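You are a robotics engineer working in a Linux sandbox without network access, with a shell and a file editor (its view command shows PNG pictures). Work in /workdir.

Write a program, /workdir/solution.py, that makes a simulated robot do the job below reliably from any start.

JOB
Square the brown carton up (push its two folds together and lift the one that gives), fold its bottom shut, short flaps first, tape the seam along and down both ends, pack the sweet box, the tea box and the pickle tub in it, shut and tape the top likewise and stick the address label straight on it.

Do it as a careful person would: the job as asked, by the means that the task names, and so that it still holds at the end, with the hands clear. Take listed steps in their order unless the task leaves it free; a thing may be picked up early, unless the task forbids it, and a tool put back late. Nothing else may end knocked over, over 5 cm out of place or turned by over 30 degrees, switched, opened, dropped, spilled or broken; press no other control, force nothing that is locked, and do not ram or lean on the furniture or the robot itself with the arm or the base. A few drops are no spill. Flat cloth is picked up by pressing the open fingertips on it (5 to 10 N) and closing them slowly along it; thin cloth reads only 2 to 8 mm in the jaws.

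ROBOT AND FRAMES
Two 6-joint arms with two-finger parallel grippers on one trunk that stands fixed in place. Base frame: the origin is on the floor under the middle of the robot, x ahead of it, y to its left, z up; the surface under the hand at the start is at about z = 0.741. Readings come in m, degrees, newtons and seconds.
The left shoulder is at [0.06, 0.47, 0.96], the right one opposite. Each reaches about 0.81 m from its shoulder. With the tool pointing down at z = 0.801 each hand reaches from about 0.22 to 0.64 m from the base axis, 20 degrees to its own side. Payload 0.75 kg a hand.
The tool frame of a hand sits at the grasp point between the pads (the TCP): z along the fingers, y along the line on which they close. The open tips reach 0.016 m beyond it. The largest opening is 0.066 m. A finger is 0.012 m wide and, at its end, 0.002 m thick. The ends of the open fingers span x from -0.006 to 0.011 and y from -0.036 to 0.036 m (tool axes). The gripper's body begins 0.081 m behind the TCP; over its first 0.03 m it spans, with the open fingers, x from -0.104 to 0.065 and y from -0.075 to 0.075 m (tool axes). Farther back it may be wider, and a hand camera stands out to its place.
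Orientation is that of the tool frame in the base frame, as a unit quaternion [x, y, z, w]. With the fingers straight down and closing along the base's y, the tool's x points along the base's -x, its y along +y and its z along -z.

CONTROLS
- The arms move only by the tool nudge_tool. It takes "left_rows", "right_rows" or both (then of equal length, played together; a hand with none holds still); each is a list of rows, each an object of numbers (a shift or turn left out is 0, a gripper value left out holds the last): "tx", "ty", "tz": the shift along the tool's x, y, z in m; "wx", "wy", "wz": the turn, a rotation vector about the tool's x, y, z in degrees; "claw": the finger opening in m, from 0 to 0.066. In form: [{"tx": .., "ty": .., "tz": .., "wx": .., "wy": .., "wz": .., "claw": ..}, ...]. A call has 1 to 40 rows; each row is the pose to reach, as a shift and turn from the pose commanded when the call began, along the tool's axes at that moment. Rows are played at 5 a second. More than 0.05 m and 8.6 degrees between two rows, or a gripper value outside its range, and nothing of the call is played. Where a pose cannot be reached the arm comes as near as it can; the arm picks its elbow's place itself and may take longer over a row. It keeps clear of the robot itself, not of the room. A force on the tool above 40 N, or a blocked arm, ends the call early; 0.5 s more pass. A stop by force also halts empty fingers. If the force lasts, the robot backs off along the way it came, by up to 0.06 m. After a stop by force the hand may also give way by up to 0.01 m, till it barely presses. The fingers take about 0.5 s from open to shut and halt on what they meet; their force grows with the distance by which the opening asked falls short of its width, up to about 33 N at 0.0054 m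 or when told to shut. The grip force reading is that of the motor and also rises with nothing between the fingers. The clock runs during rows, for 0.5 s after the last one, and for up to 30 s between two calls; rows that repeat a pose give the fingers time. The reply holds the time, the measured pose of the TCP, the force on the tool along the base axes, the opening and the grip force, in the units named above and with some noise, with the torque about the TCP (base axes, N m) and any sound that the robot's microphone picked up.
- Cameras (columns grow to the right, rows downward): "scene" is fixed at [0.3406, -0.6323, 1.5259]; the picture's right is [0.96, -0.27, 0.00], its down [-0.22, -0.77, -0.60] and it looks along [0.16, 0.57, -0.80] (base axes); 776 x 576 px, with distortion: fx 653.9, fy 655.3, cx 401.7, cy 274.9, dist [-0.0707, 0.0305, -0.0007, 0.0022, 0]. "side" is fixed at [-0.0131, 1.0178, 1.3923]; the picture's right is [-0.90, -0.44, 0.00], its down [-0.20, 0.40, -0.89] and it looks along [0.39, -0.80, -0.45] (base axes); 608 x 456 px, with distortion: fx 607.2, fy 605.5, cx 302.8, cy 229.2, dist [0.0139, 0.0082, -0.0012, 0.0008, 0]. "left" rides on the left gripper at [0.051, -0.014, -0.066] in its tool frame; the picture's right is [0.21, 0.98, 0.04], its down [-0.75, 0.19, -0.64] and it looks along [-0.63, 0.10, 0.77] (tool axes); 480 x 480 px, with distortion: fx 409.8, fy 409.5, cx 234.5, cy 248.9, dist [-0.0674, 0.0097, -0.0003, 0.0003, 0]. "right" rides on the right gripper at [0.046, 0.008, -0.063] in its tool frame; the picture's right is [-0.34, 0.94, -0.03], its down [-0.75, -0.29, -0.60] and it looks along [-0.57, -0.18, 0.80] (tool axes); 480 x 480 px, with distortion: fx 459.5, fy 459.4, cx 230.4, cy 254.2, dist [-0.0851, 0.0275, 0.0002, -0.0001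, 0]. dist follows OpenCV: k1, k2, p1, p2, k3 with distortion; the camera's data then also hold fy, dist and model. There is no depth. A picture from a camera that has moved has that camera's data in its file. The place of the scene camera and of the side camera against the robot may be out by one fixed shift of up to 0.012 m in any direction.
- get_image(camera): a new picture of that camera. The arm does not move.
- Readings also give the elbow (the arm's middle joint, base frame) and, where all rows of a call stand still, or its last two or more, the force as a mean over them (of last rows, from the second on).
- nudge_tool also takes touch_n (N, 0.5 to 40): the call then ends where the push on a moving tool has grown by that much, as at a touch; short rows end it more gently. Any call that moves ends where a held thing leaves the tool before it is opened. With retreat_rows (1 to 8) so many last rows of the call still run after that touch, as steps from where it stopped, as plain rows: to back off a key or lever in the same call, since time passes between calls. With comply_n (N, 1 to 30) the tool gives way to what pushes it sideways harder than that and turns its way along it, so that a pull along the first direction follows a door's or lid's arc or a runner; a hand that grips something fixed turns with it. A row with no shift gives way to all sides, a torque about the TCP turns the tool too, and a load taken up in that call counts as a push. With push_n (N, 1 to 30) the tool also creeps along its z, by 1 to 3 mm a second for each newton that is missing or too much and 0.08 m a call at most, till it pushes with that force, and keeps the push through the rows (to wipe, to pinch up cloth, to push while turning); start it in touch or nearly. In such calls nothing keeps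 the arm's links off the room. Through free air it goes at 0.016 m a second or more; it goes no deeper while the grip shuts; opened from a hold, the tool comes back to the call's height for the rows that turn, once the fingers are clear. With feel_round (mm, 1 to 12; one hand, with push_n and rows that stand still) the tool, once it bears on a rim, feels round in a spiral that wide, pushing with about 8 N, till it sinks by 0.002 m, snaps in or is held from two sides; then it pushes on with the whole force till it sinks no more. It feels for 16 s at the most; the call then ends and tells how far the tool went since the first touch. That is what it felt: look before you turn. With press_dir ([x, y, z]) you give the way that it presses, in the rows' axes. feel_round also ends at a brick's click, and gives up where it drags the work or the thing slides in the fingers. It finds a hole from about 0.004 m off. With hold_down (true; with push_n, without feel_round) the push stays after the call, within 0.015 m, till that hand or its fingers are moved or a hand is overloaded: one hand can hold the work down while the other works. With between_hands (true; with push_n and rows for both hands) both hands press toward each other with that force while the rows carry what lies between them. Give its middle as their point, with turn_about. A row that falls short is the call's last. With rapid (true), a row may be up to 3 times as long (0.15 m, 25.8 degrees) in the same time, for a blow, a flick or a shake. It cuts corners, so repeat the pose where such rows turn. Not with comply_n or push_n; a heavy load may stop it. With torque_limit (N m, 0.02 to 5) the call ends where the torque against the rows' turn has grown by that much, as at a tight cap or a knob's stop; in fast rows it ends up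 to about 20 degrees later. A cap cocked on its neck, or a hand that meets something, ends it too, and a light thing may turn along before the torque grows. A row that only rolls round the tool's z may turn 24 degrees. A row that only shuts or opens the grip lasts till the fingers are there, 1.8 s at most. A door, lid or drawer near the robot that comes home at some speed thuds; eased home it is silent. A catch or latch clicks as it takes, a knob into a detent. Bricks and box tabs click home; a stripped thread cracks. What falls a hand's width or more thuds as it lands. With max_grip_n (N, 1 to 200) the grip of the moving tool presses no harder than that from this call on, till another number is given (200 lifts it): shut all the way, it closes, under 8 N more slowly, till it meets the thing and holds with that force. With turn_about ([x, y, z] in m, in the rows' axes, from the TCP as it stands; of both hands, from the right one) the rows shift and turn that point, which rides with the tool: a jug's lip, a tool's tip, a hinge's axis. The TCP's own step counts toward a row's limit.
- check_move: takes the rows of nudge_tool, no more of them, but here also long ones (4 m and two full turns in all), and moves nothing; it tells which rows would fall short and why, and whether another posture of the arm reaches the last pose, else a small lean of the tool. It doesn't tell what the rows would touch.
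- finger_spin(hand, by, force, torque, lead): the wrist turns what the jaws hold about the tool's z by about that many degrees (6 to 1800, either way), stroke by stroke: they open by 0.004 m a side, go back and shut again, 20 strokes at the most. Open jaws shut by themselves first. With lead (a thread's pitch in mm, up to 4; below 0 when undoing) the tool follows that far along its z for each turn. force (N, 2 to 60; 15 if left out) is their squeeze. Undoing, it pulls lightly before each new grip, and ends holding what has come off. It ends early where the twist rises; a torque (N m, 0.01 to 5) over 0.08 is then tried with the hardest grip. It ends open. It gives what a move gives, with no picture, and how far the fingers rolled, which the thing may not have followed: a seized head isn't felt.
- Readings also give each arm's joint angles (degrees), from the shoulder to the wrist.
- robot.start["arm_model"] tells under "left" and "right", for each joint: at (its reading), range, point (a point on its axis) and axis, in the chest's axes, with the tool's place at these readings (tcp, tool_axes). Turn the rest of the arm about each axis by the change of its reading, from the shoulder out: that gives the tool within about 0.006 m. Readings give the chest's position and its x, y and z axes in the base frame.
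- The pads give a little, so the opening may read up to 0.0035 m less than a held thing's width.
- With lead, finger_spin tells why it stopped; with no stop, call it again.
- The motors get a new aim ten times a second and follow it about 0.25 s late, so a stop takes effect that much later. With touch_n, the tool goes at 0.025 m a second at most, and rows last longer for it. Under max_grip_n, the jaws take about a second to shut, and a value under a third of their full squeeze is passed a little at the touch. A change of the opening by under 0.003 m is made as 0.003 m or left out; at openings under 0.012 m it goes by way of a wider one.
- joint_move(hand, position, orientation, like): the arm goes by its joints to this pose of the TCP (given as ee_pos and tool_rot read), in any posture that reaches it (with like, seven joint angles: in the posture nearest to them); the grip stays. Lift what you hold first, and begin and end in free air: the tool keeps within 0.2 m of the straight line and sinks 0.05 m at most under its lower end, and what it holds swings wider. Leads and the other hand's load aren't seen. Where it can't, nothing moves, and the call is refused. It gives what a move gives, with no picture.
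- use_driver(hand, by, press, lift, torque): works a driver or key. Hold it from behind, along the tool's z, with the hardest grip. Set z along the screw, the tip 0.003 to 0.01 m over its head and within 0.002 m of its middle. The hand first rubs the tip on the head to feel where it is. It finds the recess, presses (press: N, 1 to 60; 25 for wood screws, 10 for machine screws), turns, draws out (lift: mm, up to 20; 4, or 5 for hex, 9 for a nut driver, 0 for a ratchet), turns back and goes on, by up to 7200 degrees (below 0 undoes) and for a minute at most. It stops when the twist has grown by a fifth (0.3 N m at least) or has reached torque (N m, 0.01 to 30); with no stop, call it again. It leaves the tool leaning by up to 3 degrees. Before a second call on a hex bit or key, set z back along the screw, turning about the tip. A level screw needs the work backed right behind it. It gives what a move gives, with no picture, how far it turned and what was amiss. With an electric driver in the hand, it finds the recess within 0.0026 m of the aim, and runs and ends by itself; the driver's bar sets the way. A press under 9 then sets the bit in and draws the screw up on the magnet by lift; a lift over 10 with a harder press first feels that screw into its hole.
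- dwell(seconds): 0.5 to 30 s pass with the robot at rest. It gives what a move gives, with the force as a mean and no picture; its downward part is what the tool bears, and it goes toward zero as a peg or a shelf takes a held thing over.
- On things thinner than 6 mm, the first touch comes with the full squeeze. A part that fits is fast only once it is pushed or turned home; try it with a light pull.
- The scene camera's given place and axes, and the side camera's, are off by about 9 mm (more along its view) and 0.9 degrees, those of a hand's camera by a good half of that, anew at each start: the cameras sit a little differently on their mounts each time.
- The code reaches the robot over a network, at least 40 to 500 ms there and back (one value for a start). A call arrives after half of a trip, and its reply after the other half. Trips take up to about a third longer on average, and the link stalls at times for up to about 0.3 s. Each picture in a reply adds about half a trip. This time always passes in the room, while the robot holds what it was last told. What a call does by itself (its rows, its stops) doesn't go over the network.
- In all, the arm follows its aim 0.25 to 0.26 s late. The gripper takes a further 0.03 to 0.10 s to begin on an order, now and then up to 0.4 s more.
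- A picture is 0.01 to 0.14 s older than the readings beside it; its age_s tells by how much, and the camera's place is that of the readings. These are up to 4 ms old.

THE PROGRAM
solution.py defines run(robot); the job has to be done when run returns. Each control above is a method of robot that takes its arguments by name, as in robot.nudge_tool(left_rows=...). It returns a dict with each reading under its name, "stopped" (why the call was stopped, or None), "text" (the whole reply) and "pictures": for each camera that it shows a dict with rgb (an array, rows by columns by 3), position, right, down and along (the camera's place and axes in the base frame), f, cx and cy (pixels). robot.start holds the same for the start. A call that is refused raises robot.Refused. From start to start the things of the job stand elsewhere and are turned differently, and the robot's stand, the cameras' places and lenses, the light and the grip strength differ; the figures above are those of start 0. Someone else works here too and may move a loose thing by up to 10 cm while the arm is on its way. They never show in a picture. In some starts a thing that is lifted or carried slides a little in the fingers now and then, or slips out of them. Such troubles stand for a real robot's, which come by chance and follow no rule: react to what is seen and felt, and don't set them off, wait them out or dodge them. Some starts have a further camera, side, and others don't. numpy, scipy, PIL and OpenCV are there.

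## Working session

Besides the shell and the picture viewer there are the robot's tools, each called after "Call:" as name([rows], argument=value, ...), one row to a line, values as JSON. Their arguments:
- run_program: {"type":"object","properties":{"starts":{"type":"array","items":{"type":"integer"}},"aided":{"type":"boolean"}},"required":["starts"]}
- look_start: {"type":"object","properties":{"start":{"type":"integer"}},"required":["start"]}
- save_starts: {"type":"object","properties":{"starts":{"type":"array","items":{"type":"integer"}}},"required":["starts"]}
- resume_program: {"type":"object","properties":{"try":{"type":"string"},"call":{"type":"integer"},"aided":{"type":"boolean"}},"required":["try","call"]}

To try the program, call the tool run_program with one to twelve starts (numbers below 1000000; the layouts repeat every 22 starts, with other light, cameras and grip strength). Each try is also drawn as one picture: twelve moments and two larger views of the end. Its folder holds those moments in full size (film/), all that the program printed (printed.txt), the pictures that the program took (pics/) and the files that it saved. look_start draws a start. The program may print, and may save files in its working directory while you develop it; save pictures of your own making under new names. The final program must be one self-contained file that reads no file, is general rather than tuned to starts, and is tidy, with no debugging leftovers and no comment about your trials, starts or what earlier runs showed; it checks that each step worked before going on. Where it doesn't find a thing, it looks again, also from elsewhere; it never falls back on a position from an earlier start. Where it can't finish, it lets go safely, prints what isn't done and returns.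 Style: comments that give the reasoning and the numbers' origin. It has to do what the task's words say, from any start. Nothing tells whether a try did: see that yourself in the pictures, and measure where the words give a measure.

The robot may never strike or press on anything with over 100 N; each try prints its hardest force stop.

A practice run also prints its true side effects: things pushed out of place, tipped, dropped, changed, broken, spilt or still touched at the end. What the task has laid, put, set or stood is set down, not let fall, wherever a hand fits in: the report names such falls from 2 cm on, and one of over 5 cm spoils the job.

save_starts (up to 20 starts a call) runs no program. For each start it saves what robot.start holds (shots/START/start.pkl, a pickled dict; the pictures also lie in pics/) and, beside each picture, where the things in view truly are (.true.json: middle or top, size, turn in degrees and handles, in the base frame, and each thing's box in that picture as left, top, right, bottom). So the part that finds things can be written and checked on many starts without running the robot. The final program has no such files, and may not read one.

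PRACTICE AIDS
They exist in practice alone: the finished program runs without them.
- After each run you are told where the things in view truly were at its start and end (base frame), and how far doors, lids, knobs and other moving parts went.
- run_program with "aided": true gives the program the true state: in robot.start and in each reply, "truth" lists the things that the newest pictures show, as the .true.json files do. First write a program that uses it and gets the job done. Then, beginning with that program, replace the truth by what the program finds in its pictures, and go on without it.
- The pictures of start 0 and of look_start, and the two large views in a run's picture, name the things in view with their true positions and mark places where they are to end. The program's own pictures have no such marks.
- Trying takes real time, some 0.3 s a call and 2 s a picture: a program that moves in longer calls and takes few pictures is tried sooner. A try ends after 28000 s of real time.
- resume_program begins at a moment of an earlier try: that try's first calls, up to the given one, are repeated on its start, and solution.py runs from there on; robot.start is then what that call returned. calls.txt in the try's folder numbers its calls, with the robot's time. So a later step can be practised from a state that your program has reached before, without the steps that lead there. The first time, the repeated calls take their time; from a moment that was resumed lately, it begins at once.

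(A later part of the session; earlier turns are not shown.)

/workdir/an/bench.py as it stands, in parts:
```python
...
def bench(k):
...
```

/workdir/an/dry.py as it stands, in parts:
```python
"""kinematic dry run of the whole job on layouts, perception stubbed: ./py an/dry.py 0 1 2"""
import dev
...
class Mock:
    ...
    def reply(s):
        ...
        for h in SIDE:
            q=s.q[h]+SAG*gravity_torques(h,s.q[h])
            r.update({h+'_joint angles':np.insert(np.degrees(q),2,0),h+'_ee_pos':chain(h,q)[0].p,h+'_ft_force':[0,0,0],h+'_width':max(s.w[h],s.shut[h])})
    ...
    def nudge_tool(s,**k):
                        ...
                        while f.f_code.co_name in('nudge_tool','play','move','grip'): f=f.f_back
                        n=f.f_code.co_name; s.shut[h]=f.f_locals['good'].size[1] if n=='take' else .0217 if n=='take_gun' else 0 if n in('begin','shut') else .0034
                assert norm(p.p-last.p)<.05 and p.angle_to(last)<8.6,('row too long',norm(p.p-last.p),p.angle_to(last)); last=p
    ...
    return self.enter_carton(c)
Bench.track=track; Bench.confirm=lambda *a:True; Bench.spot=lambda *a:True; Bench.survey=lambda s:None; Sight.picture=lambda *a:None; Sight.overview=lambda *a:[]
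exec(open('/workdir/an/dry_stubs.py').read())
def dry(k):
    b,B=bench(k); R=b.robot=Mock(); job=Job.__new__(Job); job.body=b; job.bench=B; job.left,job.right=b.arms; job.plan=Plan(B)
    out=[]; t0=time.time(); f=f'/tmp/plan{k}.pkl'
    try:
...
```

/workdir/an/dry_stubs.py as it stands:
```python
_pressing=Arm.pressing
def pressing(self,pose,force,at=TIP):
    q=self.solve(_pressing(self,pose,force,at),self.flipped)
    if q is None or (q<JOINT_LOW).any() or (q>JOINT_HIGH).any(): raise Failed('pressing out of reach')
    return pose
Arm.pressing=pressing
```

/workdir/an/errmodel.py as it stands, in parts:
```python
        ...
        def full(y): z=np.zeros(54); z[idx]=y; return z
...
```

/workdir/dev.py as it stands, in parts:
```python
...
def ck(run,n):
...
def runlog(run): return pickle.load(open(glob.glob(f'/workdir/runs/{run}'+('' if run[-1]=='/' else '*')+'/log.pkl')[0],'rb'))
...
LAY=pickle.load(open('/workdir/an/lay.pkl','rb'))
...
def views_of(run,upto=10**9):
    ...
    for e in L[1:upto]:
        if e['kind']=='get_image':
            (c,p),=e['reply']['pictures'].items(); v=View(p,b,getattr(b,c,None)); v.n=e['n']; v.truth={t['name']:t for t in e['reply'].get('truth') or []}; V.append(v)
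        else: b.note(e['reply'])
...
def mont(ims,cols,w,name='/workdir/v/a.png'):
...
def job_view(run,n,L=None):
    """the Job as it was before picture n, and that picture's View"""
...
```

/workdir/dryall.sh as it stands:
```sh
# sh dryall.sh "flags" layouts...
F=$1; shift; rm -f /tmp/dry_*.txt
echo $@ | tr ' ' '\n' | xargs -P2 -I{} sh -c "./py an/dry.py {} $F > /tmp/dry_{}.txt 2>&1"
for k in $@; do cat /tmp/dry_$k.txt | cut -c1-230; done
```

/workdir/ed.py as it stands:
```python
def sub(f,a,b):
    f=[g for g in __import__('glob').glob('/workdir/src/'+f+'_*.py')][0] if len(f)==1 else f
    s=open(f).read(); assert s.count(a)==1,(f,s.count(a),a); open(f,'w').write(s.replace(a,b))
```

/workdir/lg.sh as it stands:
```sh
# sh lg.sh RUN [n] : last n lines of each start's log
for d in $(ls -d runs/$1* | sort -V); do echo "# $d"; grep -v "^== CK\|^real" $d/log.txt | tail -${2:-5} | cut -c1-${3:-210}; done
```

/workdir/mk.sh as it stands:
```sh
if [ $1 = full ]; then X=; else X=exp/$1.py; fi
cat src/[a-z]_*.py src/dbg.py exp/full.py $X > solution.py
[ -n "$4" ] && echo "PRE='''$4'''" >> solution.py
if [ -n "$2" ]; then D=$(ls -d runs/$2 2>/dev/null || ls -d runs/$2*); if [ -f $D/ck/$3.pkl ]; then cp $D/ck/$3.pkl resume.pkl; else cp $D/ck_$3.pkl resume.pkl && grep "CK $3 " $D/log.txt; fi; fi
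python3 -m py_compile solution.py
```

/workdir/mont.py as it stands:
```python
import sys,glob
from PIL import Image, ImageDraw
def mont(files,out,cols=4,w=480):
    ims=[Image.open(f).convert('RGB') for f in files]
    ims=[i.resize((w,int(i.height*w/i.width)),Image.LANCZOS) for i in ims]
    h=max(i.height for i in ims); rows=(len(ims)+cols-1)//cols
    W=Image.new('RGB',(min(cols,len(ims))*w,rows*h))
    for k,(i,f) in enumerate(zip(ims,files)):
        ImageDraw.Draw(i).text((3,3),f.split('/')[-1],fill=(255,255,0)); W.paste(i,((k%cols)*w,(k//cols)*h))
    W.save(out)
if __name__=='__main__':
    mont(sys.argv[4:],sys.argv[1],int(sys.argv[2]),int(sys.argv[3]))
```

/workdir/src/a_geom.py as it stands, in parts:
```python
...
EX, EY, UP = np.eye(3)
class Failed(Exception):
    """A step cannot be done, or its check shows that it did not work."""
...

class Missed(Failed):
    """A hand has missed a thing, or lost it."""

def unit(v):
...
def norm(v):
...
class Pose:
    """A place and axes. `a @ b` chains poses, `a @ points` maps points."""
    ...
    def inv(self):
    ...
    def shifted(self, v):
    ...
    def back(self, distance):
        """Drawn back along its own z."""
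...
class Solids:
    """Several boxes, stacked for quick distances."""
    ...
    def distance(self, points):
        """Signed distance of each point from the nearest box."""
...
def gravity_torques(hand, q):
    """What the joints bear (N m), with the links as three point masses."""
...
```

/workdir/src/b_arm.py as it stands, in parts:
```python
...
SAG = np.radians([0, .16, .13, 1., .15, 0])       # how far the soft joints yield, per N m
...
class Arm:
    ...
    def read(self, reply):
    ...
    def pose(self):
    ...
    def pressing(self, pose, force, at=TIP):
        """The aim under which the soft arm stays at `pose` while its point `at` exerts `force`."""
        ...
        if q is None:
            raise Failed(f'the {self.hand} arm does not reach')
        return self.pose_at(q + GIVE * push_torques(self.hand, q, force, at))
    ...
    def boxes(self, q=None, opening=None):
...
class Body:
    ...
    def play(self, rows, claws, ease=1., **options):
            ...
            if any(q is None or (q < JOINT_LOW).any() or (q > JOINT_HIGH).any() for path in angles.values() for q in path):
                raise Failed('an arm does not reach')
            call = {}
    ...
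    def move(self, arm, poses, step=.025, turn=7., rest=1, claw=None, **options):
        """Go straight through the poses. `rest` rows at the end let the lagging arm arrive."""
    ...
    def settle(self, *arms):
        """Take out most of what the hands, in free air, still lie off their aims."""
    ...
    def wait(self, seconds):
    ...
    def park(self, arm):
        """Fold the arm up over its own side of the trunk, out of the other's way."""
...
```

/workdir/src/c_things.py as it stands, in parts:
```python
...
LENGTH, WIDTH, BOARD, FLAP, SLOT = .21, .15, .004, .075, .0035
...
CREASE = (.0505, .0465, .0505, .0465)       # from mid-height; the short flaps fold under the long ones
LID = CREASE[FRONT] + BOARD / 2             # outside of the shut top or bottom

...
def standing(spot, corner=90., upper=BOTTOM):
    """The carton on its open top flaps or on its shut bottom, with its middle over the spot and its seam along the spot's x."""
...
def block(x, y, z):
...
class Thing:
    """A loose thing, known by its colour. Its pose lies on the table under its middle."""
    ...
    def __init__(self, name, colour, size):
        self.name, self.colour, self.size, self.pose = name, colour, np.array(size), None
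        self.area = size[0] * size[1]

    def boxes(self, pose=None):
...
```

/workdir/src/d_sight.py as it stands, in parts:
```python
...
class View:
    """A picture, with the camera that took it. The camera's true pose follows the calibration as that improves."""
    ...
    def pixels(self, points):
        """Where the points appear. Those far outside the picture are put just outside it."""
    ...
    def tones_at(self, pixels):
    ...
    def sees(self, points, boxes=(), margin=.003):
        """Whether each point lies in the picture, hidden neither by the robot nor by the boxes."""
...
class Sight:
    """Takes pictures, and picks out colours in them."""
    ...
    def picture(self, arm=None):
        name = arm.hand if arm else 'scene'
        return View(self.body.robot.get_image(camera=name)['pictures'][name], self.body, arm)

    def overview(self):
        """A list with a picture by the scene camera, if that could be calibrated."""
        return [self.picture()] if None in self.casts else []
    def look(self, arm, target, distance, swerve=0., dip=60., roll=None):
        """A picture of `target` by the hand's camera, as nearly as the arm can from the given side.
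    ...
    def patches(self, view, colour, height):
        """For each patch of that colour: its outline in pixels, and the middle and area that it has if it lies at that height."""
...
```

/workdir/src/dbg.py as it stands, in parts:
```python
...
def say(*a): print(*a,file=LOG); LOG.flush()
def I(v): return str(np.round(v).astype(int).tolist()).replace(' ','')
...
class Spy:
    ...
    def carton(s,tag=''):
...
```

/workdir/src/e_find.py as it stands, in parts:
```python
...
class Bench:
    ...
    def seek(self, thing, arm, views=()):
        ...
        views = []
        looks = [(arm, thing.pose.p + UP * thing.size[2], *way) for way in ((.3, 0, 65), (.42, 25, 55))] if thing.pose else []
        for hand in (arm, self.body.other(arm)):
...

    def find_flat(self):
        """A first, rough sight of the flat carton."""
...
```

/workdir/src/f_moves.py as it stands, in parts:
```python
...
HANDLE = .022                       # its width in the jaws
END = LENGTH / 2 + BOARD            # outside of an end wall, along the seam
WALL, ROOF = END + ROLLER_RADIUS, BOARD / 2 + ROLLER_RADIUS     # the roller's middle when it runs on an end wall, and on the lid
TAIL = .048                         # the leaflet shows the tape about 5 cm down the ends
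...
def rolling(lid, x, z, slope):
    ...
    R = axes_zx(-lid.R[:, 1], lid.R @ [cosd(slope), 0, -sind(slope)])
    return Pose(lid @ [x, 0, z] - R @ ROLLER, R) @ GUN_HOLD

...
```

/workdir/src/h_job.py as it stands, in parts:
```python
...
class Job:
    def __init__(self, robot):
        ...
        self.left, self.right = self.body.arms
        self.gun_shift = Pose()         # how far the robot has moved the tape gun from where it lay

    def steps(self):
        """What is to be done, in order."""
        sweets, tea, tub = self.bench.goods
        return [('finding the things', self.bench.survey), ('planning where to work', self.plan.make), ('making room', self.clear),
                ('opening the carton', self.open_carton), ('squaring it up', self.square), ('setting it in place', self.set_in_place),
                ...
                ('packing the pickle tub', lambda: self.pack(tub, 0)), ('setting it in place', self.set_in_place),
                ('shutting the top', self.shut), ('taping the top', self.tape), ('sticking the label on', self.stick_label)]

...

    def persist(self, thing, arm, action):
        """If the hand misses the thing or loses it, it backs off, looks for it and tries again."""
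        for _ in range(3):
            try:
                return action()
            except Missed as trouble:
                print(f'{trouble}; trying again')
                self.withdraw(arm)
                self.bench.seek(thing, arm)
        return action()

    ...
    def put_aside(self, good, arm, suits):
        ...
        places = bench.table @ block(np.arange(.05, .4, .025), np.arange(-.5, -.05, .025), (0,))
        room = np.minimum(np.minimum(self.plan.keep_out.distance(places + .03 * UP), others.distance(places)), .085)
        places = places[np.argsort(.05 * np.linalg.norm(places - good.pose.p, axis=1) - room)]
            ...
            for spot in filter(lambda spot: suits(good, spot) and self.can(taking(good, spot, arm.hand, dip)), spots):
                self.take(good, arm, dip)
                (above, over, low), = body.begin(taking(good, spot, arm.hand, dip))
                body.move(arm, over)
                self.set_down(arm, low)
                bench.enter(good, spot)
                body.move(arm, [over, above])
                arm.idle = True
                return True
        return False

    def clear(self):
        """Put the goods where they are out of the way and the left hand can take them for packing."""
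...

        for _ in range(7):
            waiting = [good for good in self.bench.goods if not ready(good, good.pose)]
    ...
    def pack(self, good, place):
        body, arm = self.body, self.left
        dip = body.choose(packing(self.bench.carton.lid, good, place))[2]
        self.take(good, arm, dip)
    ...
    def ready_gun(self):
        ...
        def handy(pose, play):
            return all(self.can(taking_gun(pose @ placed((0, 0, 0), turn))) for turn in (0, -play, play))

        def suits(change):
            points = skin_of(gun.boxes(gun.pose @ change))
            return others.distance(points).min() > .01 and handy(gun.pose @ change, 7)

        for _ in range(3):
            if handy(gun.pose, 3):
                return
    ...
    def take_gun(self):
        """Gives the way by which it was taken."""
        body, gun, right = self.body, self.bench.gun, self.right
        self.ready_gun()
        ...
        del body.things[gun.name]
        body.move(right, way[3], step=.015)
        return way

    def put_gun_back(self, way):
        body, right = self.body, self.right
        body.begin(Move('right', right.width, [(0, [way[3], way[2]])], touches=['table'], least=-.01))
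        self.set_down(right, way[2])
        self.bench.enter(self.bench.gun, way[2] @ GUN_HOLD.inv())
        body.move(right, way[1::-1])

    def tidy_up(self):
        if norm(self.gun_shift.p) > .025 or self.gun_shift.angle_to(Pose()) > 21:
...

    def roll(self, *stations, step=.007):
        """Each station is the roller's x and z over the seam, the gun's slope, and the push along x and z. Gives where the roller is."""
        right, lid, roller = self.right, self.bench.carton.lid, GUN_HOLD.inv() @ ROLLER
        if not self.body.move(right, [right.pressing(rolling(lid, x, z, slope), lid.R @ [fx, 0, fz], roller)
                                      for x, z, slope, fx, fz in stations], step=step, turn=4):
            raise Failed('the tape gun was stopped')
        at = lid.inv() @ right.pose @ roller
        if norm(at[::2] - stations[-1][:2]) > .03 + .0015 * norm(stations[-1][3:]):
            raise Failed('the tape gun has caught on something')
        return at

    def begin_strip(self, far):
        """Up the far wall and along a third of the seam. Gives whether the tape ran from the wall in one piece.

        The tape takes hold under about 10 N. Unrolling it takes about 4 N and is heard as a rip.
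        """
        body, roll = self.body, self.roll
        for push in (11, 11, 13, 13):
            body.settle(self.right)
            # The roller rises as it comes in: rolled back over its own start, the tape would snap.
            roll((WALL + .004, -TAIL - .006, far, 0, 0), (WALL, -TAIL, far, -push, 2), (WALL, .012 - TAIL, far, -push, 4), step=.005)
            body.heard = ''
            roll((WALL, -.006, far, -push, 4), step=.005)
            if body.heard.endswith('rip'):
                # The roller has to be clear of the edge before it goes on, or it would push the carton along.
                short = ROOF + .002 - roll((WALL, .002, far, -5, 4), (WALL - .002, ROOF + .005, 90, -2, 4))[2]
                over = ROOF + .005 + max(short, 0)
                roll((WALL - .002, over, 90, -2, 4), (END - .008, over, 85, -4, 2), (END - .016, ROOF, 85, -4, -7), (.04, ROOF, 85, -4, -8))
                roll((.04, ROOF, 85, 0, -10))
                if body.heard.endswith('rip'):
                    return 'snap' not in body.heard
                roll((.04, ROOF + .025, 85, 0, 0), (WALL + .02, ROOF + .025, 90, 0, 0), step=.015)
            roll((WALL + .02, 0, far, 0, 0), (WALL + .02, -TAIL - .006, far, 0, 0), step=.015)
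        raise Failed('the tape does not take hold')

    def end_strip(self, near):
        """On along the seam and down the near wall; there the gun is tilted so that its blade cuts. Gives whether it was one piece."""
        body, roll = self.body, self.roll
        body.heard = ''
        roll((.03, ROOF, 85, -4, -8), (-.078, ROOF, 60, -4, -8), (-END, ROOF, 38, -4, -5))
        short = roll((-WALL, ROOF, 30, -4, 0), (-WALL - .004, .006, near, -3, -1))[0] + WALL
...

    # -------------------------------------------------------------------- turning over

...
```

```bash
cd /workdir && sh lg.sh 065; cat > /tmp/a.py <<'E'
from dev import *
L={e['n']:e for e in runlog('065')}
for n,e in L.items():
    if e['kind']!='get_image': continue
    try: j,v=job_view('065',n,L)
    except Exception: j=ck('064',201)[2]; v=View(e['reply']['pictures']['right'],j.body,j.right)
    P=[(m,a) for _,_,m,a in j.bench.patches(j.bench.gun,[v]) if norm(m-[.672,-.49])<.04]
    print(n,[(I(m*1e3-[672,-492]),round(a*1e6)) for m,a in P],I(np.degrees(v.q)),gravity_torques('right',v.q)[3:],e['reply']['pictures']['right']['age_s'])
E
sed -i 's/    while not glob.glob(\(.*\)): m-=1/    while not glob.glob(\1):\n        m-=1; assert m>0/' dev.py; ./py /tmp/a.py
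```

```text
# runs/065_start16
202 [('[-15,10]', 3865)] [11,5,114,-64,31,-87] [ 0.23  0.04 -0.01] 0.107
204 [('[0,5]', 4230)] [11,5,114,-64,32,-87] [ 0.23  0.05 -0.01] 0.103
206 [('[0,5]', 4227)] [-16,0,117,-125,-38,-120] [-0.23 -0.11  0.04] 0.115
208 [('[0,5]', 4213)] [-16,0,117,-125,-38,-120] [-0.23 -0.11  0.04] 0.12
210 [('[0,5]', 4203)] [-18,11,96,-144,-66,-142] [-0.28 -0.1   0.05] 0.122
212 [('[1,5]', 4209)] [-18,11,96,-144,-66,-142] [-0.28 -0.1   0.05] 0.121
214 [('[0,5]', 4199)] [-11,21,74,-163,-86,-166] [-0.17 -0.07  0.03] 0.096
216 [('[0,5]', 4190)] [-11,21,74,-163,-87,-166] [-0.17 -0.07  0.03] 0.105
218 [('[0,5]', 4181)] [0,26,64,-4,91,-15] [ 0.02  0.08 -0.01] 0.119
220 [('[0,5]', 4191)] [0,26,64,-4,92,-15] [ 0.02  0.07 -0.01] 0.118
222 [('[1,6]', 4232)] [9,21,75,-24,82,-43] [ 0.2   0.08 -0.03] 0.09
224 [('[0,5]', 4208)] [9,21,75,-24,82,-43] [ 0.2   0.08 -0.03] 0.102
226 [('[0,5]', 4208)] [15,10,98,-43,61,-65] [ 0.31  0.07 -0.03] 0.108
228 [('[0,5]', 4208)] [15,10,98,-43,61,-66] [ 0.31  0.07 -0.03] 0.097
230 [('[0,6]', 4218)] [13,-1,119,-63,33,-88] [ 0.25  0.05 -0.01] 0.109
232 [('[0,5]', 4226)] [13,-1,119,-63,33,-88] [ 0.25  0.05 -0.01] 0.097
234 [('[-1,5]', 4208)] [-18,-4,144,-43,-34,-149] [-0.15  0.52 -0.01] 0.093
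236 [('[-1,5]', 4205)] [-18,-4,144,-43,-34,-149] [-0.15  0.52 -0.01] 0.111
238 [('[-1,6]', 4196)] [18,-2,143,-134,35,-60] [ 0.19 -0.52  0.04] 0.106
240 [('[-1,6]', 4191)] [18,-2,143,-134,35,-60] [ 0.19 -0.52  0.04] 0.101
242 [('[0,6]', 4209)] [18,-3,142,-139,26,-89] [ 0.17 -0.51  0.07] 0.1
244 [('[0,6]', 4206)] [18,-3,142,-139,26,-89] [ 0.17 -0.51  0.07] 0.109
246 [('[-1,4]', 4195)] [-22,-3,143,-47,-32,-123] [-0.18  0.5  -0.04] 0.117
248 [('[-1,4]', 4182)] [-22,-3,143,-47,-32,-123] [-0.18  0.5  -0.04] 0.116
250 [('[1,5]', 4222)] [-8,7,98,-161,-42,-55] [-0.08 -0.29  0.02] 0.114
252 [('[0,5]', 4220)] [-8,7,98,-162,-42,-55] [-0.08 -0.29  0.02] 0.122
254 [('[0,5]', 4206)] [6,8,97,-30,42,-142] [0.19 0.25 0.01] 0.11
256 [('[1,5]', 4219)] [6,8,97,-29,42,-142] [0.19 0.24 0.01] 0.102
258 [('[1,5]', 4223)] [-22,1,121,56,47,6] [-0.29  0.02  0.07] 0.12
260 [('[1,5]', 4231)] [-22,1,121,56,47,6] [-0.29  0.02  0.07] 0.109
262 [('[-1,6]', 4187)] [20,0,123,-65,47,-33] [ 0.31 -0.05 -0.05] 0.1
264 [('[-1,6]', 4196)] [20,0,123,-65,47,-33] [ 0.31 -0.05 -0.05] 0.099
```

```bash
cd /workdir; cat > /tmp/e.py <<'E'
from ed import sub
sub('d','''        name = arm.hand if arm else 'scene'
''','''        name = arm.hand if arm else 'scene'
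        if arm:
            # A picture is older than its readings, so the arm has to have stood still for a moment.
            self.body.wait(.5)
''')
sub('h','''for turn in (0, -play, play))''','''for turn in np.arange(-play, play + 1, 2))''')
sub('h','''handy(gun.pose @ change, 7)''','''handy(gun.pose @ change, 6)''')
sub('h','''if handy(gun.pose, 3):''','''if handy(gun.pose, 2):''')
sub('e','''        looks = [(arm, thing.pose.p + UP * thing.size[2], *way) for way in ((.3, 0, 65), (.42, 25, 55))] if thing.pose else []''',
'''        looks = [(arm, thing.pose @ thing.middle, *way) for way in ((.33, 0, 65), (.42, 25, 55))] if thing.pose else []''')
sub('c','''        self.area = size[0] * size[1]
''','''        corners = self.corners(self.size)
        self.area, self.middle = size[0] * size[1], (corners.min(0) + corners.max(0)) / 2
''')
s=open('/workdir/src/h_job.py').read(); a=s.index('    def roll('); b=s.index('    # -------------------------------------------------------------------- turning over')
s=s[:a]+'''    def roll(self, *stations, step=.007):
        """Each station is the roller's x and z over the seam, the gun's slope, and the push along x and z. Gives where the roller is."""
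        right, lid, roller = self.right, self.bench.carton.lid, GUN_HOLD.inv() @ ROLLER
        if not self.body.move(right, [right.pressing(rolling(lid, x, z, slope), lid.R @ [fx, 0, fz], roller)
                                      for x, z, slope, fx, fz in stations], step=step, turn=4):
            raise Failed('the tape gun was stopped')
        at = lid.inv() @ right.pose @ roller
        if norm(at[::2] - stations[-1][:2]) > .03 + .0015 * norm(stations[-1][3:]):
            raise Failed('the tape gun has caught on something')
        return at

    def begin_strip(self, far):
        """Up the far wall and along a third of the seam.

        The tape takes hold under about 10 N. Unrolling it takes about 4 N and is heard as a rip.
        """
        body, roll = self.body, self.roll
        roll((WALL + .012, -TAIL - .004, far, 0, 0))
        body.settle(self.right)
        # The roller rises as it comes in: rolled back over its own start, the tape would snap.
        roll((WALL, -TAIL, far, -11, 1), step=.005)
        body.heard = ''
        roll((WALL, -.03, far, -11, 2), (WALL, -.008, far, -11, 3), step=.01)
        if not body.heard.endswith('rip'):
            raise Failed('the tape does not take hold')
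        # The roller has to be clear of the edge before it goes on, or it would push the carton along.
        over = ROOF + .007
        over += max(ROOF + .003 - roll((WALL, .002, far, -5, 4), (WALL - .002, over, 90, -2, 4))[2], 0)
        body.heard = ''
        roll((WALL - .002, over, 90, -2, 4), (END - .008, over, 85, -4, 2), (END - .016, ROOF, 85, -4, -7), (.04, ROOF, 85, -4, -8))
        roll((.04, ROOF, 85, 0, -10))
        if not body.heard.endswith('rip'):
            raise Failed('the tape does not run along the seam')

    def end_strip(self, near):
        """On along the seam and down the near wall; there the gun is tilted so that its blade cuts."""
        body, roll = self.body, self.roll
        roll((.03, ROOF, 85, -4, -8), (-.07, ROOF, 60, -4, -8), (.008 - END, ROOF, 38, -4, -8))
        # Again the roller has to be clear of the edge, but only just: drawn far out, the tape tears.
        over = WALL + .002
        over += np.clip(roll((-WALL, ROOF, 30, -4, -1), (-over, .006, near, -3, -1))[0] + WALL + .003, -.004, .02)
        deep = roll((-over, .006, near, -3, -1), (-over, -.003, near, 0, -4), (-WALL, -.006, near, 10, -3), (-WALL, -.016, near, 10, -1), step=.005)[0] + WALL
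        # The push turns the gun in the jaws. Then the roller seems to be in the wall, and it is lower than it seems.
        low = np.clip(deep, .003, .014) - TAIL
        roll((-WALL, low, near, 10, -1), step=.008)
        body.heard = ''
        for higher, slope in ((0, 46), (0, 54), (.002, 60), (.009, 54), (.011, 64), (.016, 70)):
            roll((-WALL, low + higher, slope, 10, -1))
            if body.heard.endswith('snap'):
                roll((-WALL - .03, low + higher, slope, 0, 0), (-WALL - .045, -.02, 50, 0, 0), step=.012)
                return
        raise Failed('the tape is not cut')

    def lift_off(self, arm):
        self.body.move(arm, [arm.pose, arm.pose.back(.07)], step=.015)
        arm.idle = True

    def steady(self):
        (_, hold), = self.body.begin(steadying(self.bench.carton.lid), .015)
        self.body.move(self.left, [hold, self.left.pressing(hold, -18 * UP)], step=.01)

    def lay_strip(self):
        """Fetch the gun, run it over the seam and put it back. Each strip starts from a fresh grip, as the gun creeps in the jaws."""
        body, left, right, lid = self.body, self.left, self.right, self.bench.carton.lid
        self.take_gun()
        if left.idle:
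            self.steady()
        try:
            _, far, near = body.begin(taping(lid, self.bench.gun), .02, alone=True)
            self.begin_strip(far)
            if not self.tacked:
                # That much tape holds the flaps. The left hand makes way and holds the carton from the side.
                self.tacked = True
                self.lift_off(left)
                self.steady()
            self.end_strip(near)
        except Failed as trouble:
            if not right.holding:
                raise
            print(trouble)
            outward = lid.R[:, 0] * np.sign((lid.inv() @ right.pose @ GUN_HOLD.inv() @ ROLLER)[0])
            with suppress(OutOfReach):
                body.move(right, [right.pose, right.pose.shifted(.025 * outward + .01 * UP)], step=.01)
                body.move(right, lifted(right.aim, .04), step=.01)
        if self.tacked:
            self.lift_off(left)
            body.park(left)
        self.put_gun_back()

    def tape(self):
        """If the strip is not seen to be whole, another one is laid over it."""
        bench, self.tacked = self.bench, False
        for _ in range(4):
            self.persist(bench.gun, self.right, self.lay_strip)
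            bench.watch([arm for arm in self.body.arms if arm.idle])
            if self.tacked and bench.taped():
                return
        raise Failed('the tape does not cover the seam and both ends')

'''+s[b:]
open('/workdir/src/h_job.py','w').write(s)
sub('h','''        """Gives the way by which it was taken."""
''','')
sub('h','''        body.move(right, way[3], step=.015)
        return way

    def put_gun_back(self, way):
        body, right = self.body, self.right
''','''        self.gun_way = self.gun_way or way
        body.move(right, way[3], step=.015)

    def put_gun_back(self):
        body, right, way = self.body, self.right, self.gun_way
''')
sub('h','''        body.move(right, way[1::-1])
''','''        body.move(right, way[1::-1])
        self.gun_way, right.idle = None, True
''')
sub('h','''from where it lay
''','''from where it lay
        self.gun_way = None             # the way by which the gun was taken from its place
        self.tacked = False             # whether tape holds the upper flaps down
''')
sub('a','''class Missed(Failed):''','''class OutOfReach(Failed):
    """An arm cannot follow the way that it is given."""


class Missed(Failed):''')
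sub('b','''raise Failed(f'the {self.hand} arm does not reach')''','''raise OutOfReach(f'the {self.hand} arm does not reach')''')
sub('b','''raise Failed('an arm does not reach')''','''raise OutOfReach('an arm does not reach')''')
sub('f','''    return Pose(lid @ [x, 0, z] - R @ ROLLER, R) @ GUN_HOLD''','''    # As the push on the far wall builds up, the soft wrist swings the roller 6 mm to the left.
    return Pose(lid @ [x, np.interp(x, [END, WALL], [0, -.006]), z] - R @ ROLLER, R) @ GUN_HOLD''')
sub('e','''    def find_flat(self):''','''    def taped(self):
        """Whether no bare spot is to be seen along the seam or down its ends. Tape is much yellower than the card beside it."""
        lid, views = self.carton.lid, []
        for arm, end, swerve in ((self.body.left, -1, 15), (self.body.right, 1, -55)):
            with suppress(NoRoom):
                views.append(self.sight.look(arm, lid @ [end * .08, 0, -.01], .3, swerve, 42))
        views += self.sight.overview()
        faces = [(UP, block(np.linspace(-.09, .09, 13), (0,), (BOARD / 2 + .001,)))]
        faces += [(end * EX, block((end * (END + .001),), (0,), (-.013, -.02, -.027, -.034))) for end in (-1, 1)]
        for normal, spots in faces:
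            rows, seen = [lid @ (spots + EY * y) for y in (0, -.05, .05)], [np.full(len(spots), np.nan)]
            for view in views:
                if unit(view.pose.p - rows[0].mean(0)) @ lid.R @ normal > .2:
                    on, *beside = (np.where(view.sees(row), view.tones_at(view.pixels(row))[:, 1:].sum(1), np.nan) for row in rows)
                    seen.append(on - np.fmin(*beside))
            self.contrast = getattr(self, 'contrast', []) + [seen[1:]]
            if (np.fmax.reduce(seen) < .2).any():
                return False
        return True

    def find_flat(self):''')
sub('f','''END = LENGTH / 2 + BOARD            # outside of an end wall, along the seam
''','')
sub('c','''LID = CREASE''','''END = LENGTH / 2 + BOARD                    # outside of an end wall, from the middle
LID = CREASE''')
E
./py /tmp/e.py; cat >> exp/full.py <<'E'
_taped=Bench.taped
def taped(s):
    s.contrast=[]; ok=_taped(s); say('taped',SPY.n,ok,*[' '.join(I(np.nan_to_num(v,nan=-9)*10).replace('-90','_') for v in f)+' |' for f in s.contrast]); return ok
Bench.taped=taped
print=lambda *a:say('PRINT',SPY.n,*a)
E
cat >> src/dbg.py <<'E'
Job.gun_way=None; Thing.middle=np.array([-.02,0,.04])
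E
sh mk.sh full 060_start16 s7 "global STOP; STOP=8"
```

```text
== CK s7 #197 t=381.8
```

```bash
cd /workdir && sh mk.sh full 060_start16 s7
```

```text
== CK s7 #197 t=381.8
```

Call:
resume_program(try="060_start16", call=197, aided=true)

```text
start 16: the program crashed; ended at 383 s after 0 calls; force stops 0; side effects: parcel back bottom is still touched; parcel front bottom is still touched; picture: runs/066_start16/film.png
truly, at the start (base frame, m): brown carton middle [0.504, -0.144, 0.734], turned -103.0 degrees; sweet box middle [0.345, 0.173, 0.75], turned -94.0 degrees; brown carton inside top [0.461, -0.134, 0.811], turned -103.0 degrees; tea box middle [0.336, 0.026, 0.752], turned -63.0 degrees; pickle tub middle [0.407, 0.035, 0.752], turned 170.0 degrees; address label middle [0.514, 0.153, 0.808], turned -80.0 degrees; label feeder middle [0.539, 0.158, 0.77], turned -80.0 degrees; brown carton left bottom flap middle [0.428, -0.095, 0.741], turned to 0.0 degrees (shut 90.0, open 0.0); brown carton front bottom flap middle [0.418, -0.124, 0.734], turned to 0.0 degrees (shut 90.0, open 0.0); brown carton back bottom flap middle [0.384, -0.27, 0.743], turned to 0.0 degrees (shut 90.0, open 0.0); brown carton left wall middle [0.511, -0.114, 0.741], turned to 2.0 degrees (shut 90.0, open 0.0); brown carton right bottom flap middle [0.381, -0.3, 0.737], turned to -0.0 degrees (shut 90.0, open 0.0); brown carton back wall middle [0.471, -0.29, 0.743], turned to 178.0 degrees (shut 90.0, open 0.0); brown carton right wall middle [0.464, -0.319, 0.737], turned to 2.0 degrees (shut 90.0, open 0.0); brown carton left top flap middle [0.594, -0.133, 0.741], turned to 0.0 degrees (shut 90.0, open 0.0); brown carton front top flap middle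 [0.591, -0.164, 0.734], turned to 0.0 degrees (shut 90.0, open 0.0)
truly, at the end (base frame, m): brown carton middle [0.378, -0.154, 0.859], turned -26.0 degrees; sweet box middle [0.555, 0.308, 0.75], turned -17.0 degrees; brown carton inside top [0.412, -0.086, 0.903], turned -26.0 degrees; tea box middle [0.406, 0.299, 0.752], turned -171.0 degrees; pickle tub middle [0.259, 0.262, 0.752], turned 48.0 degrees; address label middle [0.514, 0.153, 0.808], turned -80.0 degrees; brown carton left bottom flap middle [0.352, -0.058, 0.897], turned to 102.3 degrees (shut 90.0, open 0.0); brown carton left wall middle [0.32, -0.039, 0.859], turned to 87.3 degrees (shut 90.0, open 0.0); brown carton back bottom flap middle [0.436, -0.054, 0.909], turned to 90.7 degrees (shut 90.0, open 0.0); brown carton front bottom flap middle [0.395, -0.12, 0.909], turned to 90.6 degrees (shut 90.0, open 0.0); brown carton back wall middle [0.453, -0.02, 0.859], turned to 92.7 degrees (shut 90.0, open 0.0); brown carton right bottom flap middle [0.478, -0.117, 0.897], turned to 102.7 degrees (shut 90.0, open 0.0); brown carton left top flap middle [0.319, -0.039, 0.774], turned to -1.3 degrees (shut 90.0, open 0.0); brown carton back top flap middle [0.452, -0.02, 0.77], turned to 1.0 degrees (shut 90.0, open 0.0); brown carton front top flap middle [0.38, -0.151, 0.77], turned to 6.1 degrees (shut 90.0, open 0.0); brown carton right wall middle [0.511, -0.135, 0.859], turned to 87.3 degrees (shut 90.0, open 0.0)
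truly, parts that move: brown carton left bottom flap turns from 90 (shut) to 0 (open) degrees: 0 at the start, -0.6 to 117.2 on the way, 102.3 at the end; brown carton front bottom flap turns from 90 (shut) to 0 (open) degrees: 0 at the start, -3.3 to 90.7 on the way, 90.6 at the end; brown carton back bottom flap turns from 90 (shut) to 0 (open) degrees: 0 at the start, -13.4 to 90.8 on the way, 90.7 at the end; brown carton left wall turns from 90 (shut) to 0 (open) degrees: 2 at the start, 2 to 135 on the way, 87.3 at the end; brown carton right bottom flap turns from 90 (shut) to 0 (open) degrees: -0 at the start, -0 to 107.8 on the way, 102.7 at the end; brown carton back wall turns from 90 (shut) to 0 (open) degrees: 178 at the start, 45 to 178 on the way, 92.7 at the end; brown carton right wall turns from 90 (shut) to 0 (open) degrees: 2 at the start, 2 to 135 on the way, 87.3 at the end; brown carton left top flap turns from 90 (shut) to 0 (open) degrees: 0 at the start, -1.3 to 0 on the way, -1.3 at the end
Traceback (most recent call last):
  File "solution.py", line 2416, in run
    try: main(job)
         ~~~~^^^^^
  File "solution.py", line 2525, in main
    job.k=k; checkpoint(job,f's{k}'); say('--',steps[k][0]); steps[k][1]()
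             ~~~~~~~~~~^^^^^^^^^^^^^
  File "solution.py", line 2390, in checkpoint
    pickle.dump((SPY.n,SPY.T,job),open(f'ck_{name}.pkl','wb')); b.robot=r; say(f'== CK {name} #{SPY.n} t={b.reply["time"]}')
                                                                           ~~~^^^^^^^^^^^^^^^^^^^^^^^^^^^^^^^^^^^^^^^^^^^^^^
  File "solution.py", line 2353, in say
    def say(*a): print(*a,file=LOG); LOG.flush()
                 ~~~~~^^^^^^^^^^^^^
TypeError: <lambda>() got an unexpected keyword argument 'file'

During handling of the above exception, another exception occurred:

Traceback (most recent call last):
  File "solution.py", line 2418, in run
    import traceback,sys; e=sys.exc_info(); tb=traceback.extract_tb(e[2]); say('EXC',SPY.n,repr(e[1]),'>'.join(x.name for x in tb[2:]),'|',[x.line[:150] for x in tb if x.name in Job.__dict__][-1:],'' if isinstance(e[1],Failed) else tb[-1].line)
                                                                           ~~~^^^^^^^^^^^^^^^^^^^^^^^^^^^^^^^^^^^^^^^^^^^^^^^^^^^^^^^^^^^^^^^^^^^^^^^^^^^^^^^^^^^^^^^^^^^^^^^^^^^^^^^^^^^^^^^^^^^^^^^^^^^^^^^^^^^^^^^^^^^^^^^^^^^^^^^^^^^^^^^^^^^^^^
  File "solution.py", line 2353, in say
    def say(*a): print(*a,file=LOG); LOG.flush()
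                 ~~~~~^^^^^^^^^^^^^
TypeError: <lambda>() got an unexpected keyword argument 'file'

During handling of the above exception, another exception occurred:

Traceback (most recent call last):
  File "solution.py", line 2420, in run
    pickle.dump(SPY.log,open('log.pkl','wb')); say('real',round(time.time()-t0))
                                               ~~~^^^^^^^^^^^^^^^^^^^^^^^^^^^^^^
  File "solution.py", line 2353, in say
    def say(*a): print(*a,file=LOG); LOG.flush()
                 ~~~~~^^^^^^^^^^^^^
TypeError: <lambda>() got an unexpected keyword argument 'file'
```

```bash
cd /workdir && sh lg.sh 066 70 260
```

```text
# runs/066_start16
```

```bash
cd /workdir && sed -i "s/^def say(\*a): print(\*a,file=LOG); LOG.flush()/def say(*a): LOG.write(' '.join(map(str,a))+'\\\\n'); LOG.flush()/" src/dbg.py && cat > /tmp/e.py <<'E'
from ed import sub
sub('an/dry.py',"s.shut[h]=f.f_locals['good'].size[1] if n=='take' else .0217 if n=='take_gun' else","s.shut[h]=f.f_locals['width'] if n=='grasp' else")
sub('an/dry.py',"Bench.track=track;","Bench.track=track; Sight.picture=lambda *a:None; _t=Bench.taped\ndef taped(s):\n    with suppress(AttributeError): _t(s)\n    return True\nBench.taped=taped;")
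sub('h',"""return [('finding the things', self.bench.survey), ('planning where to work', self.plan.make), ('making room', self.clear),""",
"""return [('finding the things', self.bench.survey), ('planning where to work', self.prepare), ('making room', self.clear),""")
sub('h',"""('sticking the label on', self.stick_label)]""","""('sticking the label on', self.stick_label),
                ('tidying up', self.tidy_up)]

    def prepare(self):
        self.persist(self.bench.gun, self.right, self.ready_gun)
        self.plan.make()""")
sub('h',"""        body, arm = self.body, self.left
        dip = body.choose""","""        self.persist(good, self.left, lambda: self.put_in(good, place))

    def put_in(self, good, place):
        body, arm = self.body, self.left
        dip = body.choose""")
sub('h',"""                self.take(good, arm, dip)
                (above, over, low), = body.begin(taking(good, spot, arm.hand, dip))
                body.move(arm, over)
                self.set_down(arm, low)
                bench.enter(good, spot)
                body.move(arm, [over, above])
                arm.idle = True
                return True""","""                try:
                    self.take(good, arm, dip)
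                    (above, over, low), = body.begin(taking(good, spot, arm.hand, dip))
                    body.move(arm, over)
                    self.set_down(arm, low)
                    bench.enter(good, spot)
                    body.move(arm, [over, above])
                    arm.idle = True
                except Missed as trouble:
                    self.regain(good, arm, trouble)
                return True""")
sub('h',"""    def persist(self, thing, arm, action):
        \"\"\"If the hand misses the thing or loses it, it backs off, looks for it and tries again.\"\"\"
        for _ in range(3):
            try:
                return action()
            except Missed as trouble:
                print(f'{trouble}; trying again')
                self.withdraw(arm)
                self.bench.seek(thing, arm)
""","""    def regain(self, thing, arm, trouble):
        \"\"\"The hand has missed the thing or lost it. It backs off and looks for it.\"\"\"
        print(f'{trouble}; trying again')
        self.withdraw(arm)
        self.bench.seek(thing, arm)

    def persist(self, thing, arm, action):
        for _ in range(3):
            try:
                return action()
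            except Missed as trouble:
                self.regain(thing, arm, trouble)
""")
sub('h',"for _ in range(7):","for _ in range(10):")
E
./py /tmp/e.py; time sh dryall.sh "" $(seq 0 21)
```

```text
0 OK 0 0 47 50 68 19 81 97 44 28 32 32 32 15 88 96 56 5 | t=792 n=357 cpu=13
1 OK 0 0 50 33 66 19 84 97 49 28 32 32 32 15 88 98 56 5 | t=784 n=352 cpu=13
WHY no free way for the right arm
WHY right opt23 f0 gap 0.033 to trunk at 0/18 p=[294,-367,804]
2 FAIL 4 squaring it up NoRoom('no free way for the right arm') square ['way, hold = body.begin(raising(bench.carton, spot))']
3 OK 0 22 47 51 68 19 84 99 49 28 32 32 32 15 91 101 56 5 | t=831 n=376 cpu=17
WHY the left arm finds no room for its move
WHY left opt0 f0 gap -0.002 to carton at 2/4 p=[377,114,804]
4 FAIL 10 packing the sweet box NoRoom('the left arm finds no room for its move') pack>persist>put_in>take>approach ['way, *rest = self.body.begin(move())']
5 OK 0 0 26 50 66 19 84 99 50 28 32 32 32 15 91 98 59 5 | t=786 n=350 cpu=18
WHY the left arm finds no room for its move
WHY left opt0 f1 gap -0.001 to carton at 3/4 p=[400,2,775]
6 FAIL 10 packing the sweet box NoRoom('the left arm finds no room for its move') pack>persist>put_in>take>approach ['way, *rest = self.body.begin(move())']
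WHY the left arm finds no room for its move
WHY left opt9 f0 gap -0.006 to pickle tub at 5/7 p=[369,-8,765]
7 FAIL 3 opening the carton NoRoom('the left arm finds no room for its move') open_carton>drag ['ways = {arm: body.begin(dragging(flat, self.plan.flat, arm.hand))[0] for arm in body.arms}']
8 FAIL 1 planning where to work Failed('there is no room on the table to open the carton') prepare ['self.plan.make()']
the fingers came down on the tea box; trying again
the fingers came down on the tea box; trying again
the fingers came down on the tea box; trying again
the fingers came down on the tea box; trying again
the fingers came down on the tea box; trying again
the fingers came down on the tea box; trying again
the fingers came down on the tea box; trying again
the fingers came down on the tea box; trying again
the fingers came down on the tea box; trying again
WHY the left arm finds no room for its move
WHY left opt1 f1 gap -0.002 to carton at 2/4 p=[479,123,807]
9 FAIL 11 packing the tea box NoRoom('the left arm finds no room for its move') pack>persist>put_in>take>approach ['way, *rest = self.body.begin(move())']
10 FAIL 4 squaring it up OutOfReach('an arm does not reach') square ['body.move_both({left: [pushing_wall(tube, *manner, gap) for tube in tubes],']
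WHY the left arm finds no room for its move
WHY left opt1 f0 gap -0.002 to carton at 2/4 p=[328,35,802]
11 FAIL 10 packing the sweet box NoRoom('the left arm finds no room for its move') pack>persist>put_in>take>approach ['way, *rest = self.body.begin(move())']
WHY the left arm finds no room for its move
WHY left opt1 f1 reach 2/4 p=[680,256,806] q=None
12 FAIL 11 packing the tea box NoRoom('the left arm finds no room for its move') pack>persist>put_in>take>approach ['way, *rest = self.body.begin(move())']
13 OK 0 0 47 55 66 14 81 96 52 28 32 32 32 15 88 93 56 5 | t=794 n=358 cpu=21
14 OK 0 0 76 50 66 19 84 99 47 28 32 32 32 15 91 98 56 5 | t=830 n=377 cpu=14
15 OK 0 22 52 52 68 17 84 99 47 28 32 32 32 15 91 98 56 5 | t=830 n=375 cpu=13
the fingers came down on the pickle tub; trying again
16 OK 0 22 92 53 68 19 84 95 47 28 32 34 32 15 91 96 56 5 | t=869 n=398 cpu=12
17 OK 0 0 50 52 66 19 84 97 49 28 32 32 32 15 88 98 56 5 | t=804 n=362 cpu=17
18 OK 0 0 50 51 68 17 84 99 47 28 32 32 32 15 91 96 53 5 | t=799 n=360 cpu=17
the fingers came down on the sweet box; trying again
the fingers came down on the sweet box; trying again
the fingers came down on the sweet box; trying again
the fingers came down on the sweet box; trying again
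the fingers came down on the sweet box; trying again
the fingers came down on the sweet box; trying again
the fingers came down on the sweet box; trying again
the fingers came down on the sweet box; trying again
the fingers came down on the sweet box; trying again
the fingers came down on the sweet box; trying again
WHY the left arm finds no room for its move
WHY left opt1 f1 gap -0.000 to carton at 3/4 p=[429,199,777]
19 FAIL 10 packing the sweet box NoRoom('the left arm finds no room for its move') pack>persist>put_in>take>approach ['way, *rest = self.body.begin(move())']
WHY the left arm finds no room for its move
WHY left opt7 f1 gap -0.005 to tea box at 1/2 p=[380,-57,759]
20 FAIL 3 opening the carton NoRoom('the left arm finds no room for its move') open_carton>squeeze ['(_, stop), = body.begin(stopping(flat))']
21 OK 0 22 73 51 71 17 84 97 50 26 32 32 32 15 91 98 56 29 | t=876 n=401 cpu=24
real	3m49.384s
user	7m15.637s
sys	0m1.358s
```

```bash
cd /workdir && cat > /tmp/e.py <<'E'
from ed import sub
sub('an/dry.py',"q=s.q[h]+SAG*gravity_torques(h,s.q[h])","q=getattr(s.body,h).aim_q")
sub('an/dry.py',"R=b.robot=Mock();","R=b.robot=Mock(); R.body=b;")
E
./py /tmp/e.py; cat > an/top2.py <<'E'
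from dev import *
from an.bench import bench
ims=[]
for k in map(int,sys.argv[1:]):
    b,B=bench(k); Z=B.height
    Y,X=np.meshgrid(np.arange(.55,-.75,-.004),np.arange(.85,.13,-.004)); P=np.stack([X,Y,X*0+Z+.03],-1).reshape(-1,3)
    im=np.full((len(P),3),255,np.uint8); t=B.table.inv()@P; im[(t[:,0]>0)&(t[:,1]<0)]=(235,220,190)
    try:
        pl=unp(f'/tmp/plan{k}.pkl'); im[np.concatenate([pl['keep_out'].distance(p) for p in np.array_split(P,40)])<.012]=(200,200,255)
        c=splayed(pl['fill']); im[Solids(c.boxes()).distance(P)<.003]=(0,0,255)
        c=standing(pl['bottom']); im[Solids(c.boxes()).distance(P)<.002]=(0,150,255)
    except FileNotFoundError: pass
    for n,col in(('counter',(180,180,180)),('leaflet',(90,90,90)),('tape gun',(255,0,0)),('address label',(0,0,0)),('sweet box',(255,100,180)),('tea box',(0,170,0)),('pickle tub',(220,200,0))):
        im[Solids(b.things[n]).distance(P)<0]=col
    d=Solids(b.things['carton']).distance(P-[0,0,.026]); im[(d>.003)&(d<.008)]=(140,80,0)
    im=im.reshape(*X.shape,3).copy()
    for r in(.3,.58): cv2.circle(im,(int((.55-.47)/.004),int((.85-.06)/.004)),int(r/.004),(0,160,160),1)
    cv2.putText(im,str(k),(5,20),0,.7,(255,0,0),2); im[-1]=0; im[:,-1]=0; ims.append(im)
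mont(ims,3,480)
E
./py an/top2.py 4 6 7 8 9 11 12 20 2
```

```text
(no output)
```

View /workdir/v/a.png

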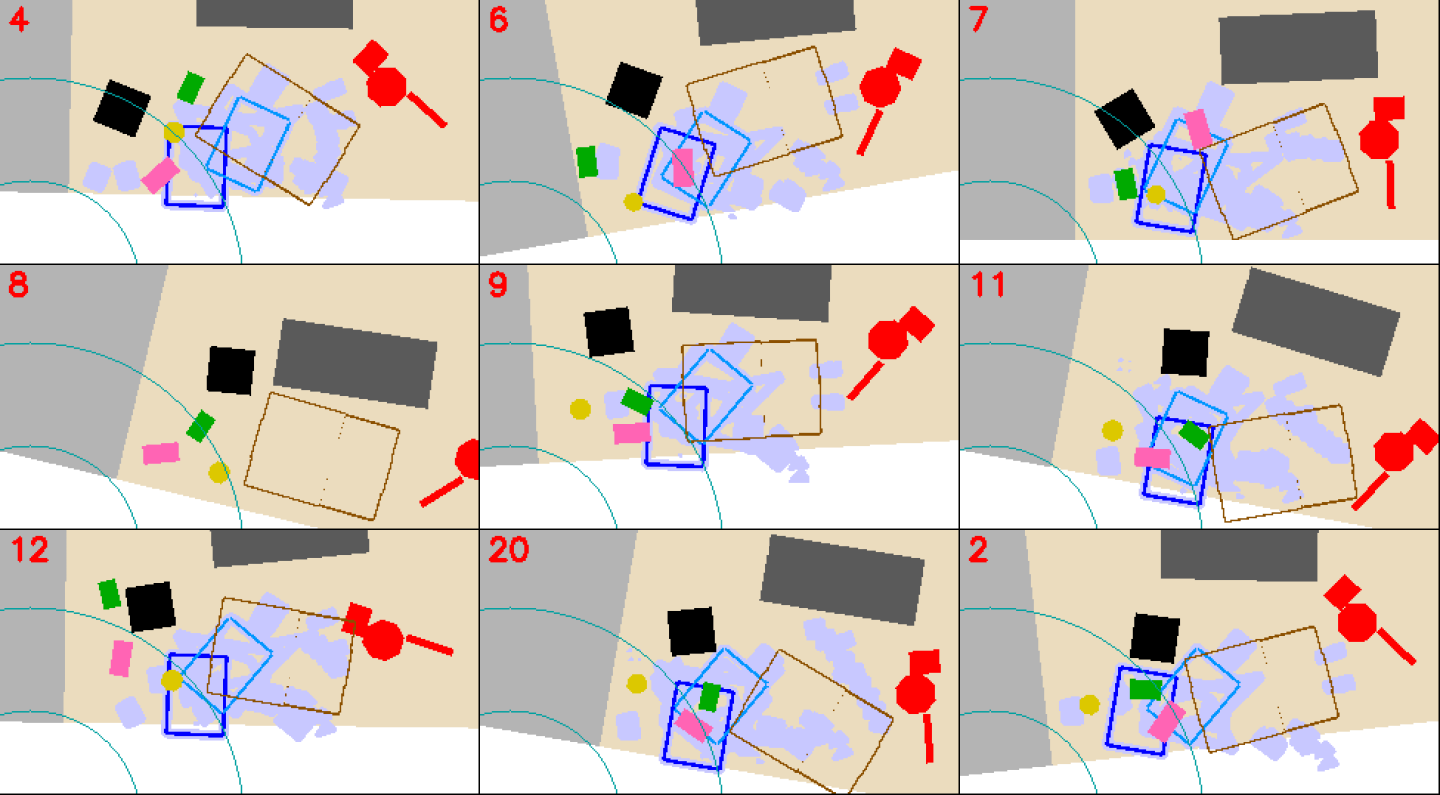

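```bash
cd /workdir && ./py mont.py v/a.png 4 400 $(for k in 4 6 7 8 9 11 12 20; do ls shots/$k/pics/*scene.png; done); cat > /tmp/a.py <<'E'
from dev import *
from an.bench import bench
for k in range(22):
    b,B=bench(k); T=LAY[k]
    print(k,[(n,I(B.table.inv()@np.array(t['centre'])*1e3),I(np.array(t['size'])*1e3)) for n,t in T.items() if not n.startswith(('brown','sweet','tea b','pickle','address','label','red tape','leaf')) and 'centre' in t and 'leaflet' not in n],end=' ')
E
./py /tmp/a.py
```

```text
Traceback (most recent call last):
  File "/tmp/a.py", line 5, in <module>
    print(k,[(n,I(B.table.inv()@np.array(t['centre'])*1e3),I(np.array(t['size'])*1e3)) for n,t in T.items() if not n.startswith(('brown','sweet','tea b','pickle','address','label','red tape','leaf')) and 'centre' in t and 'leaflet' not in n],end=' ')
                                                                      ~^^^^^^^^
KeyError: 'size'
```

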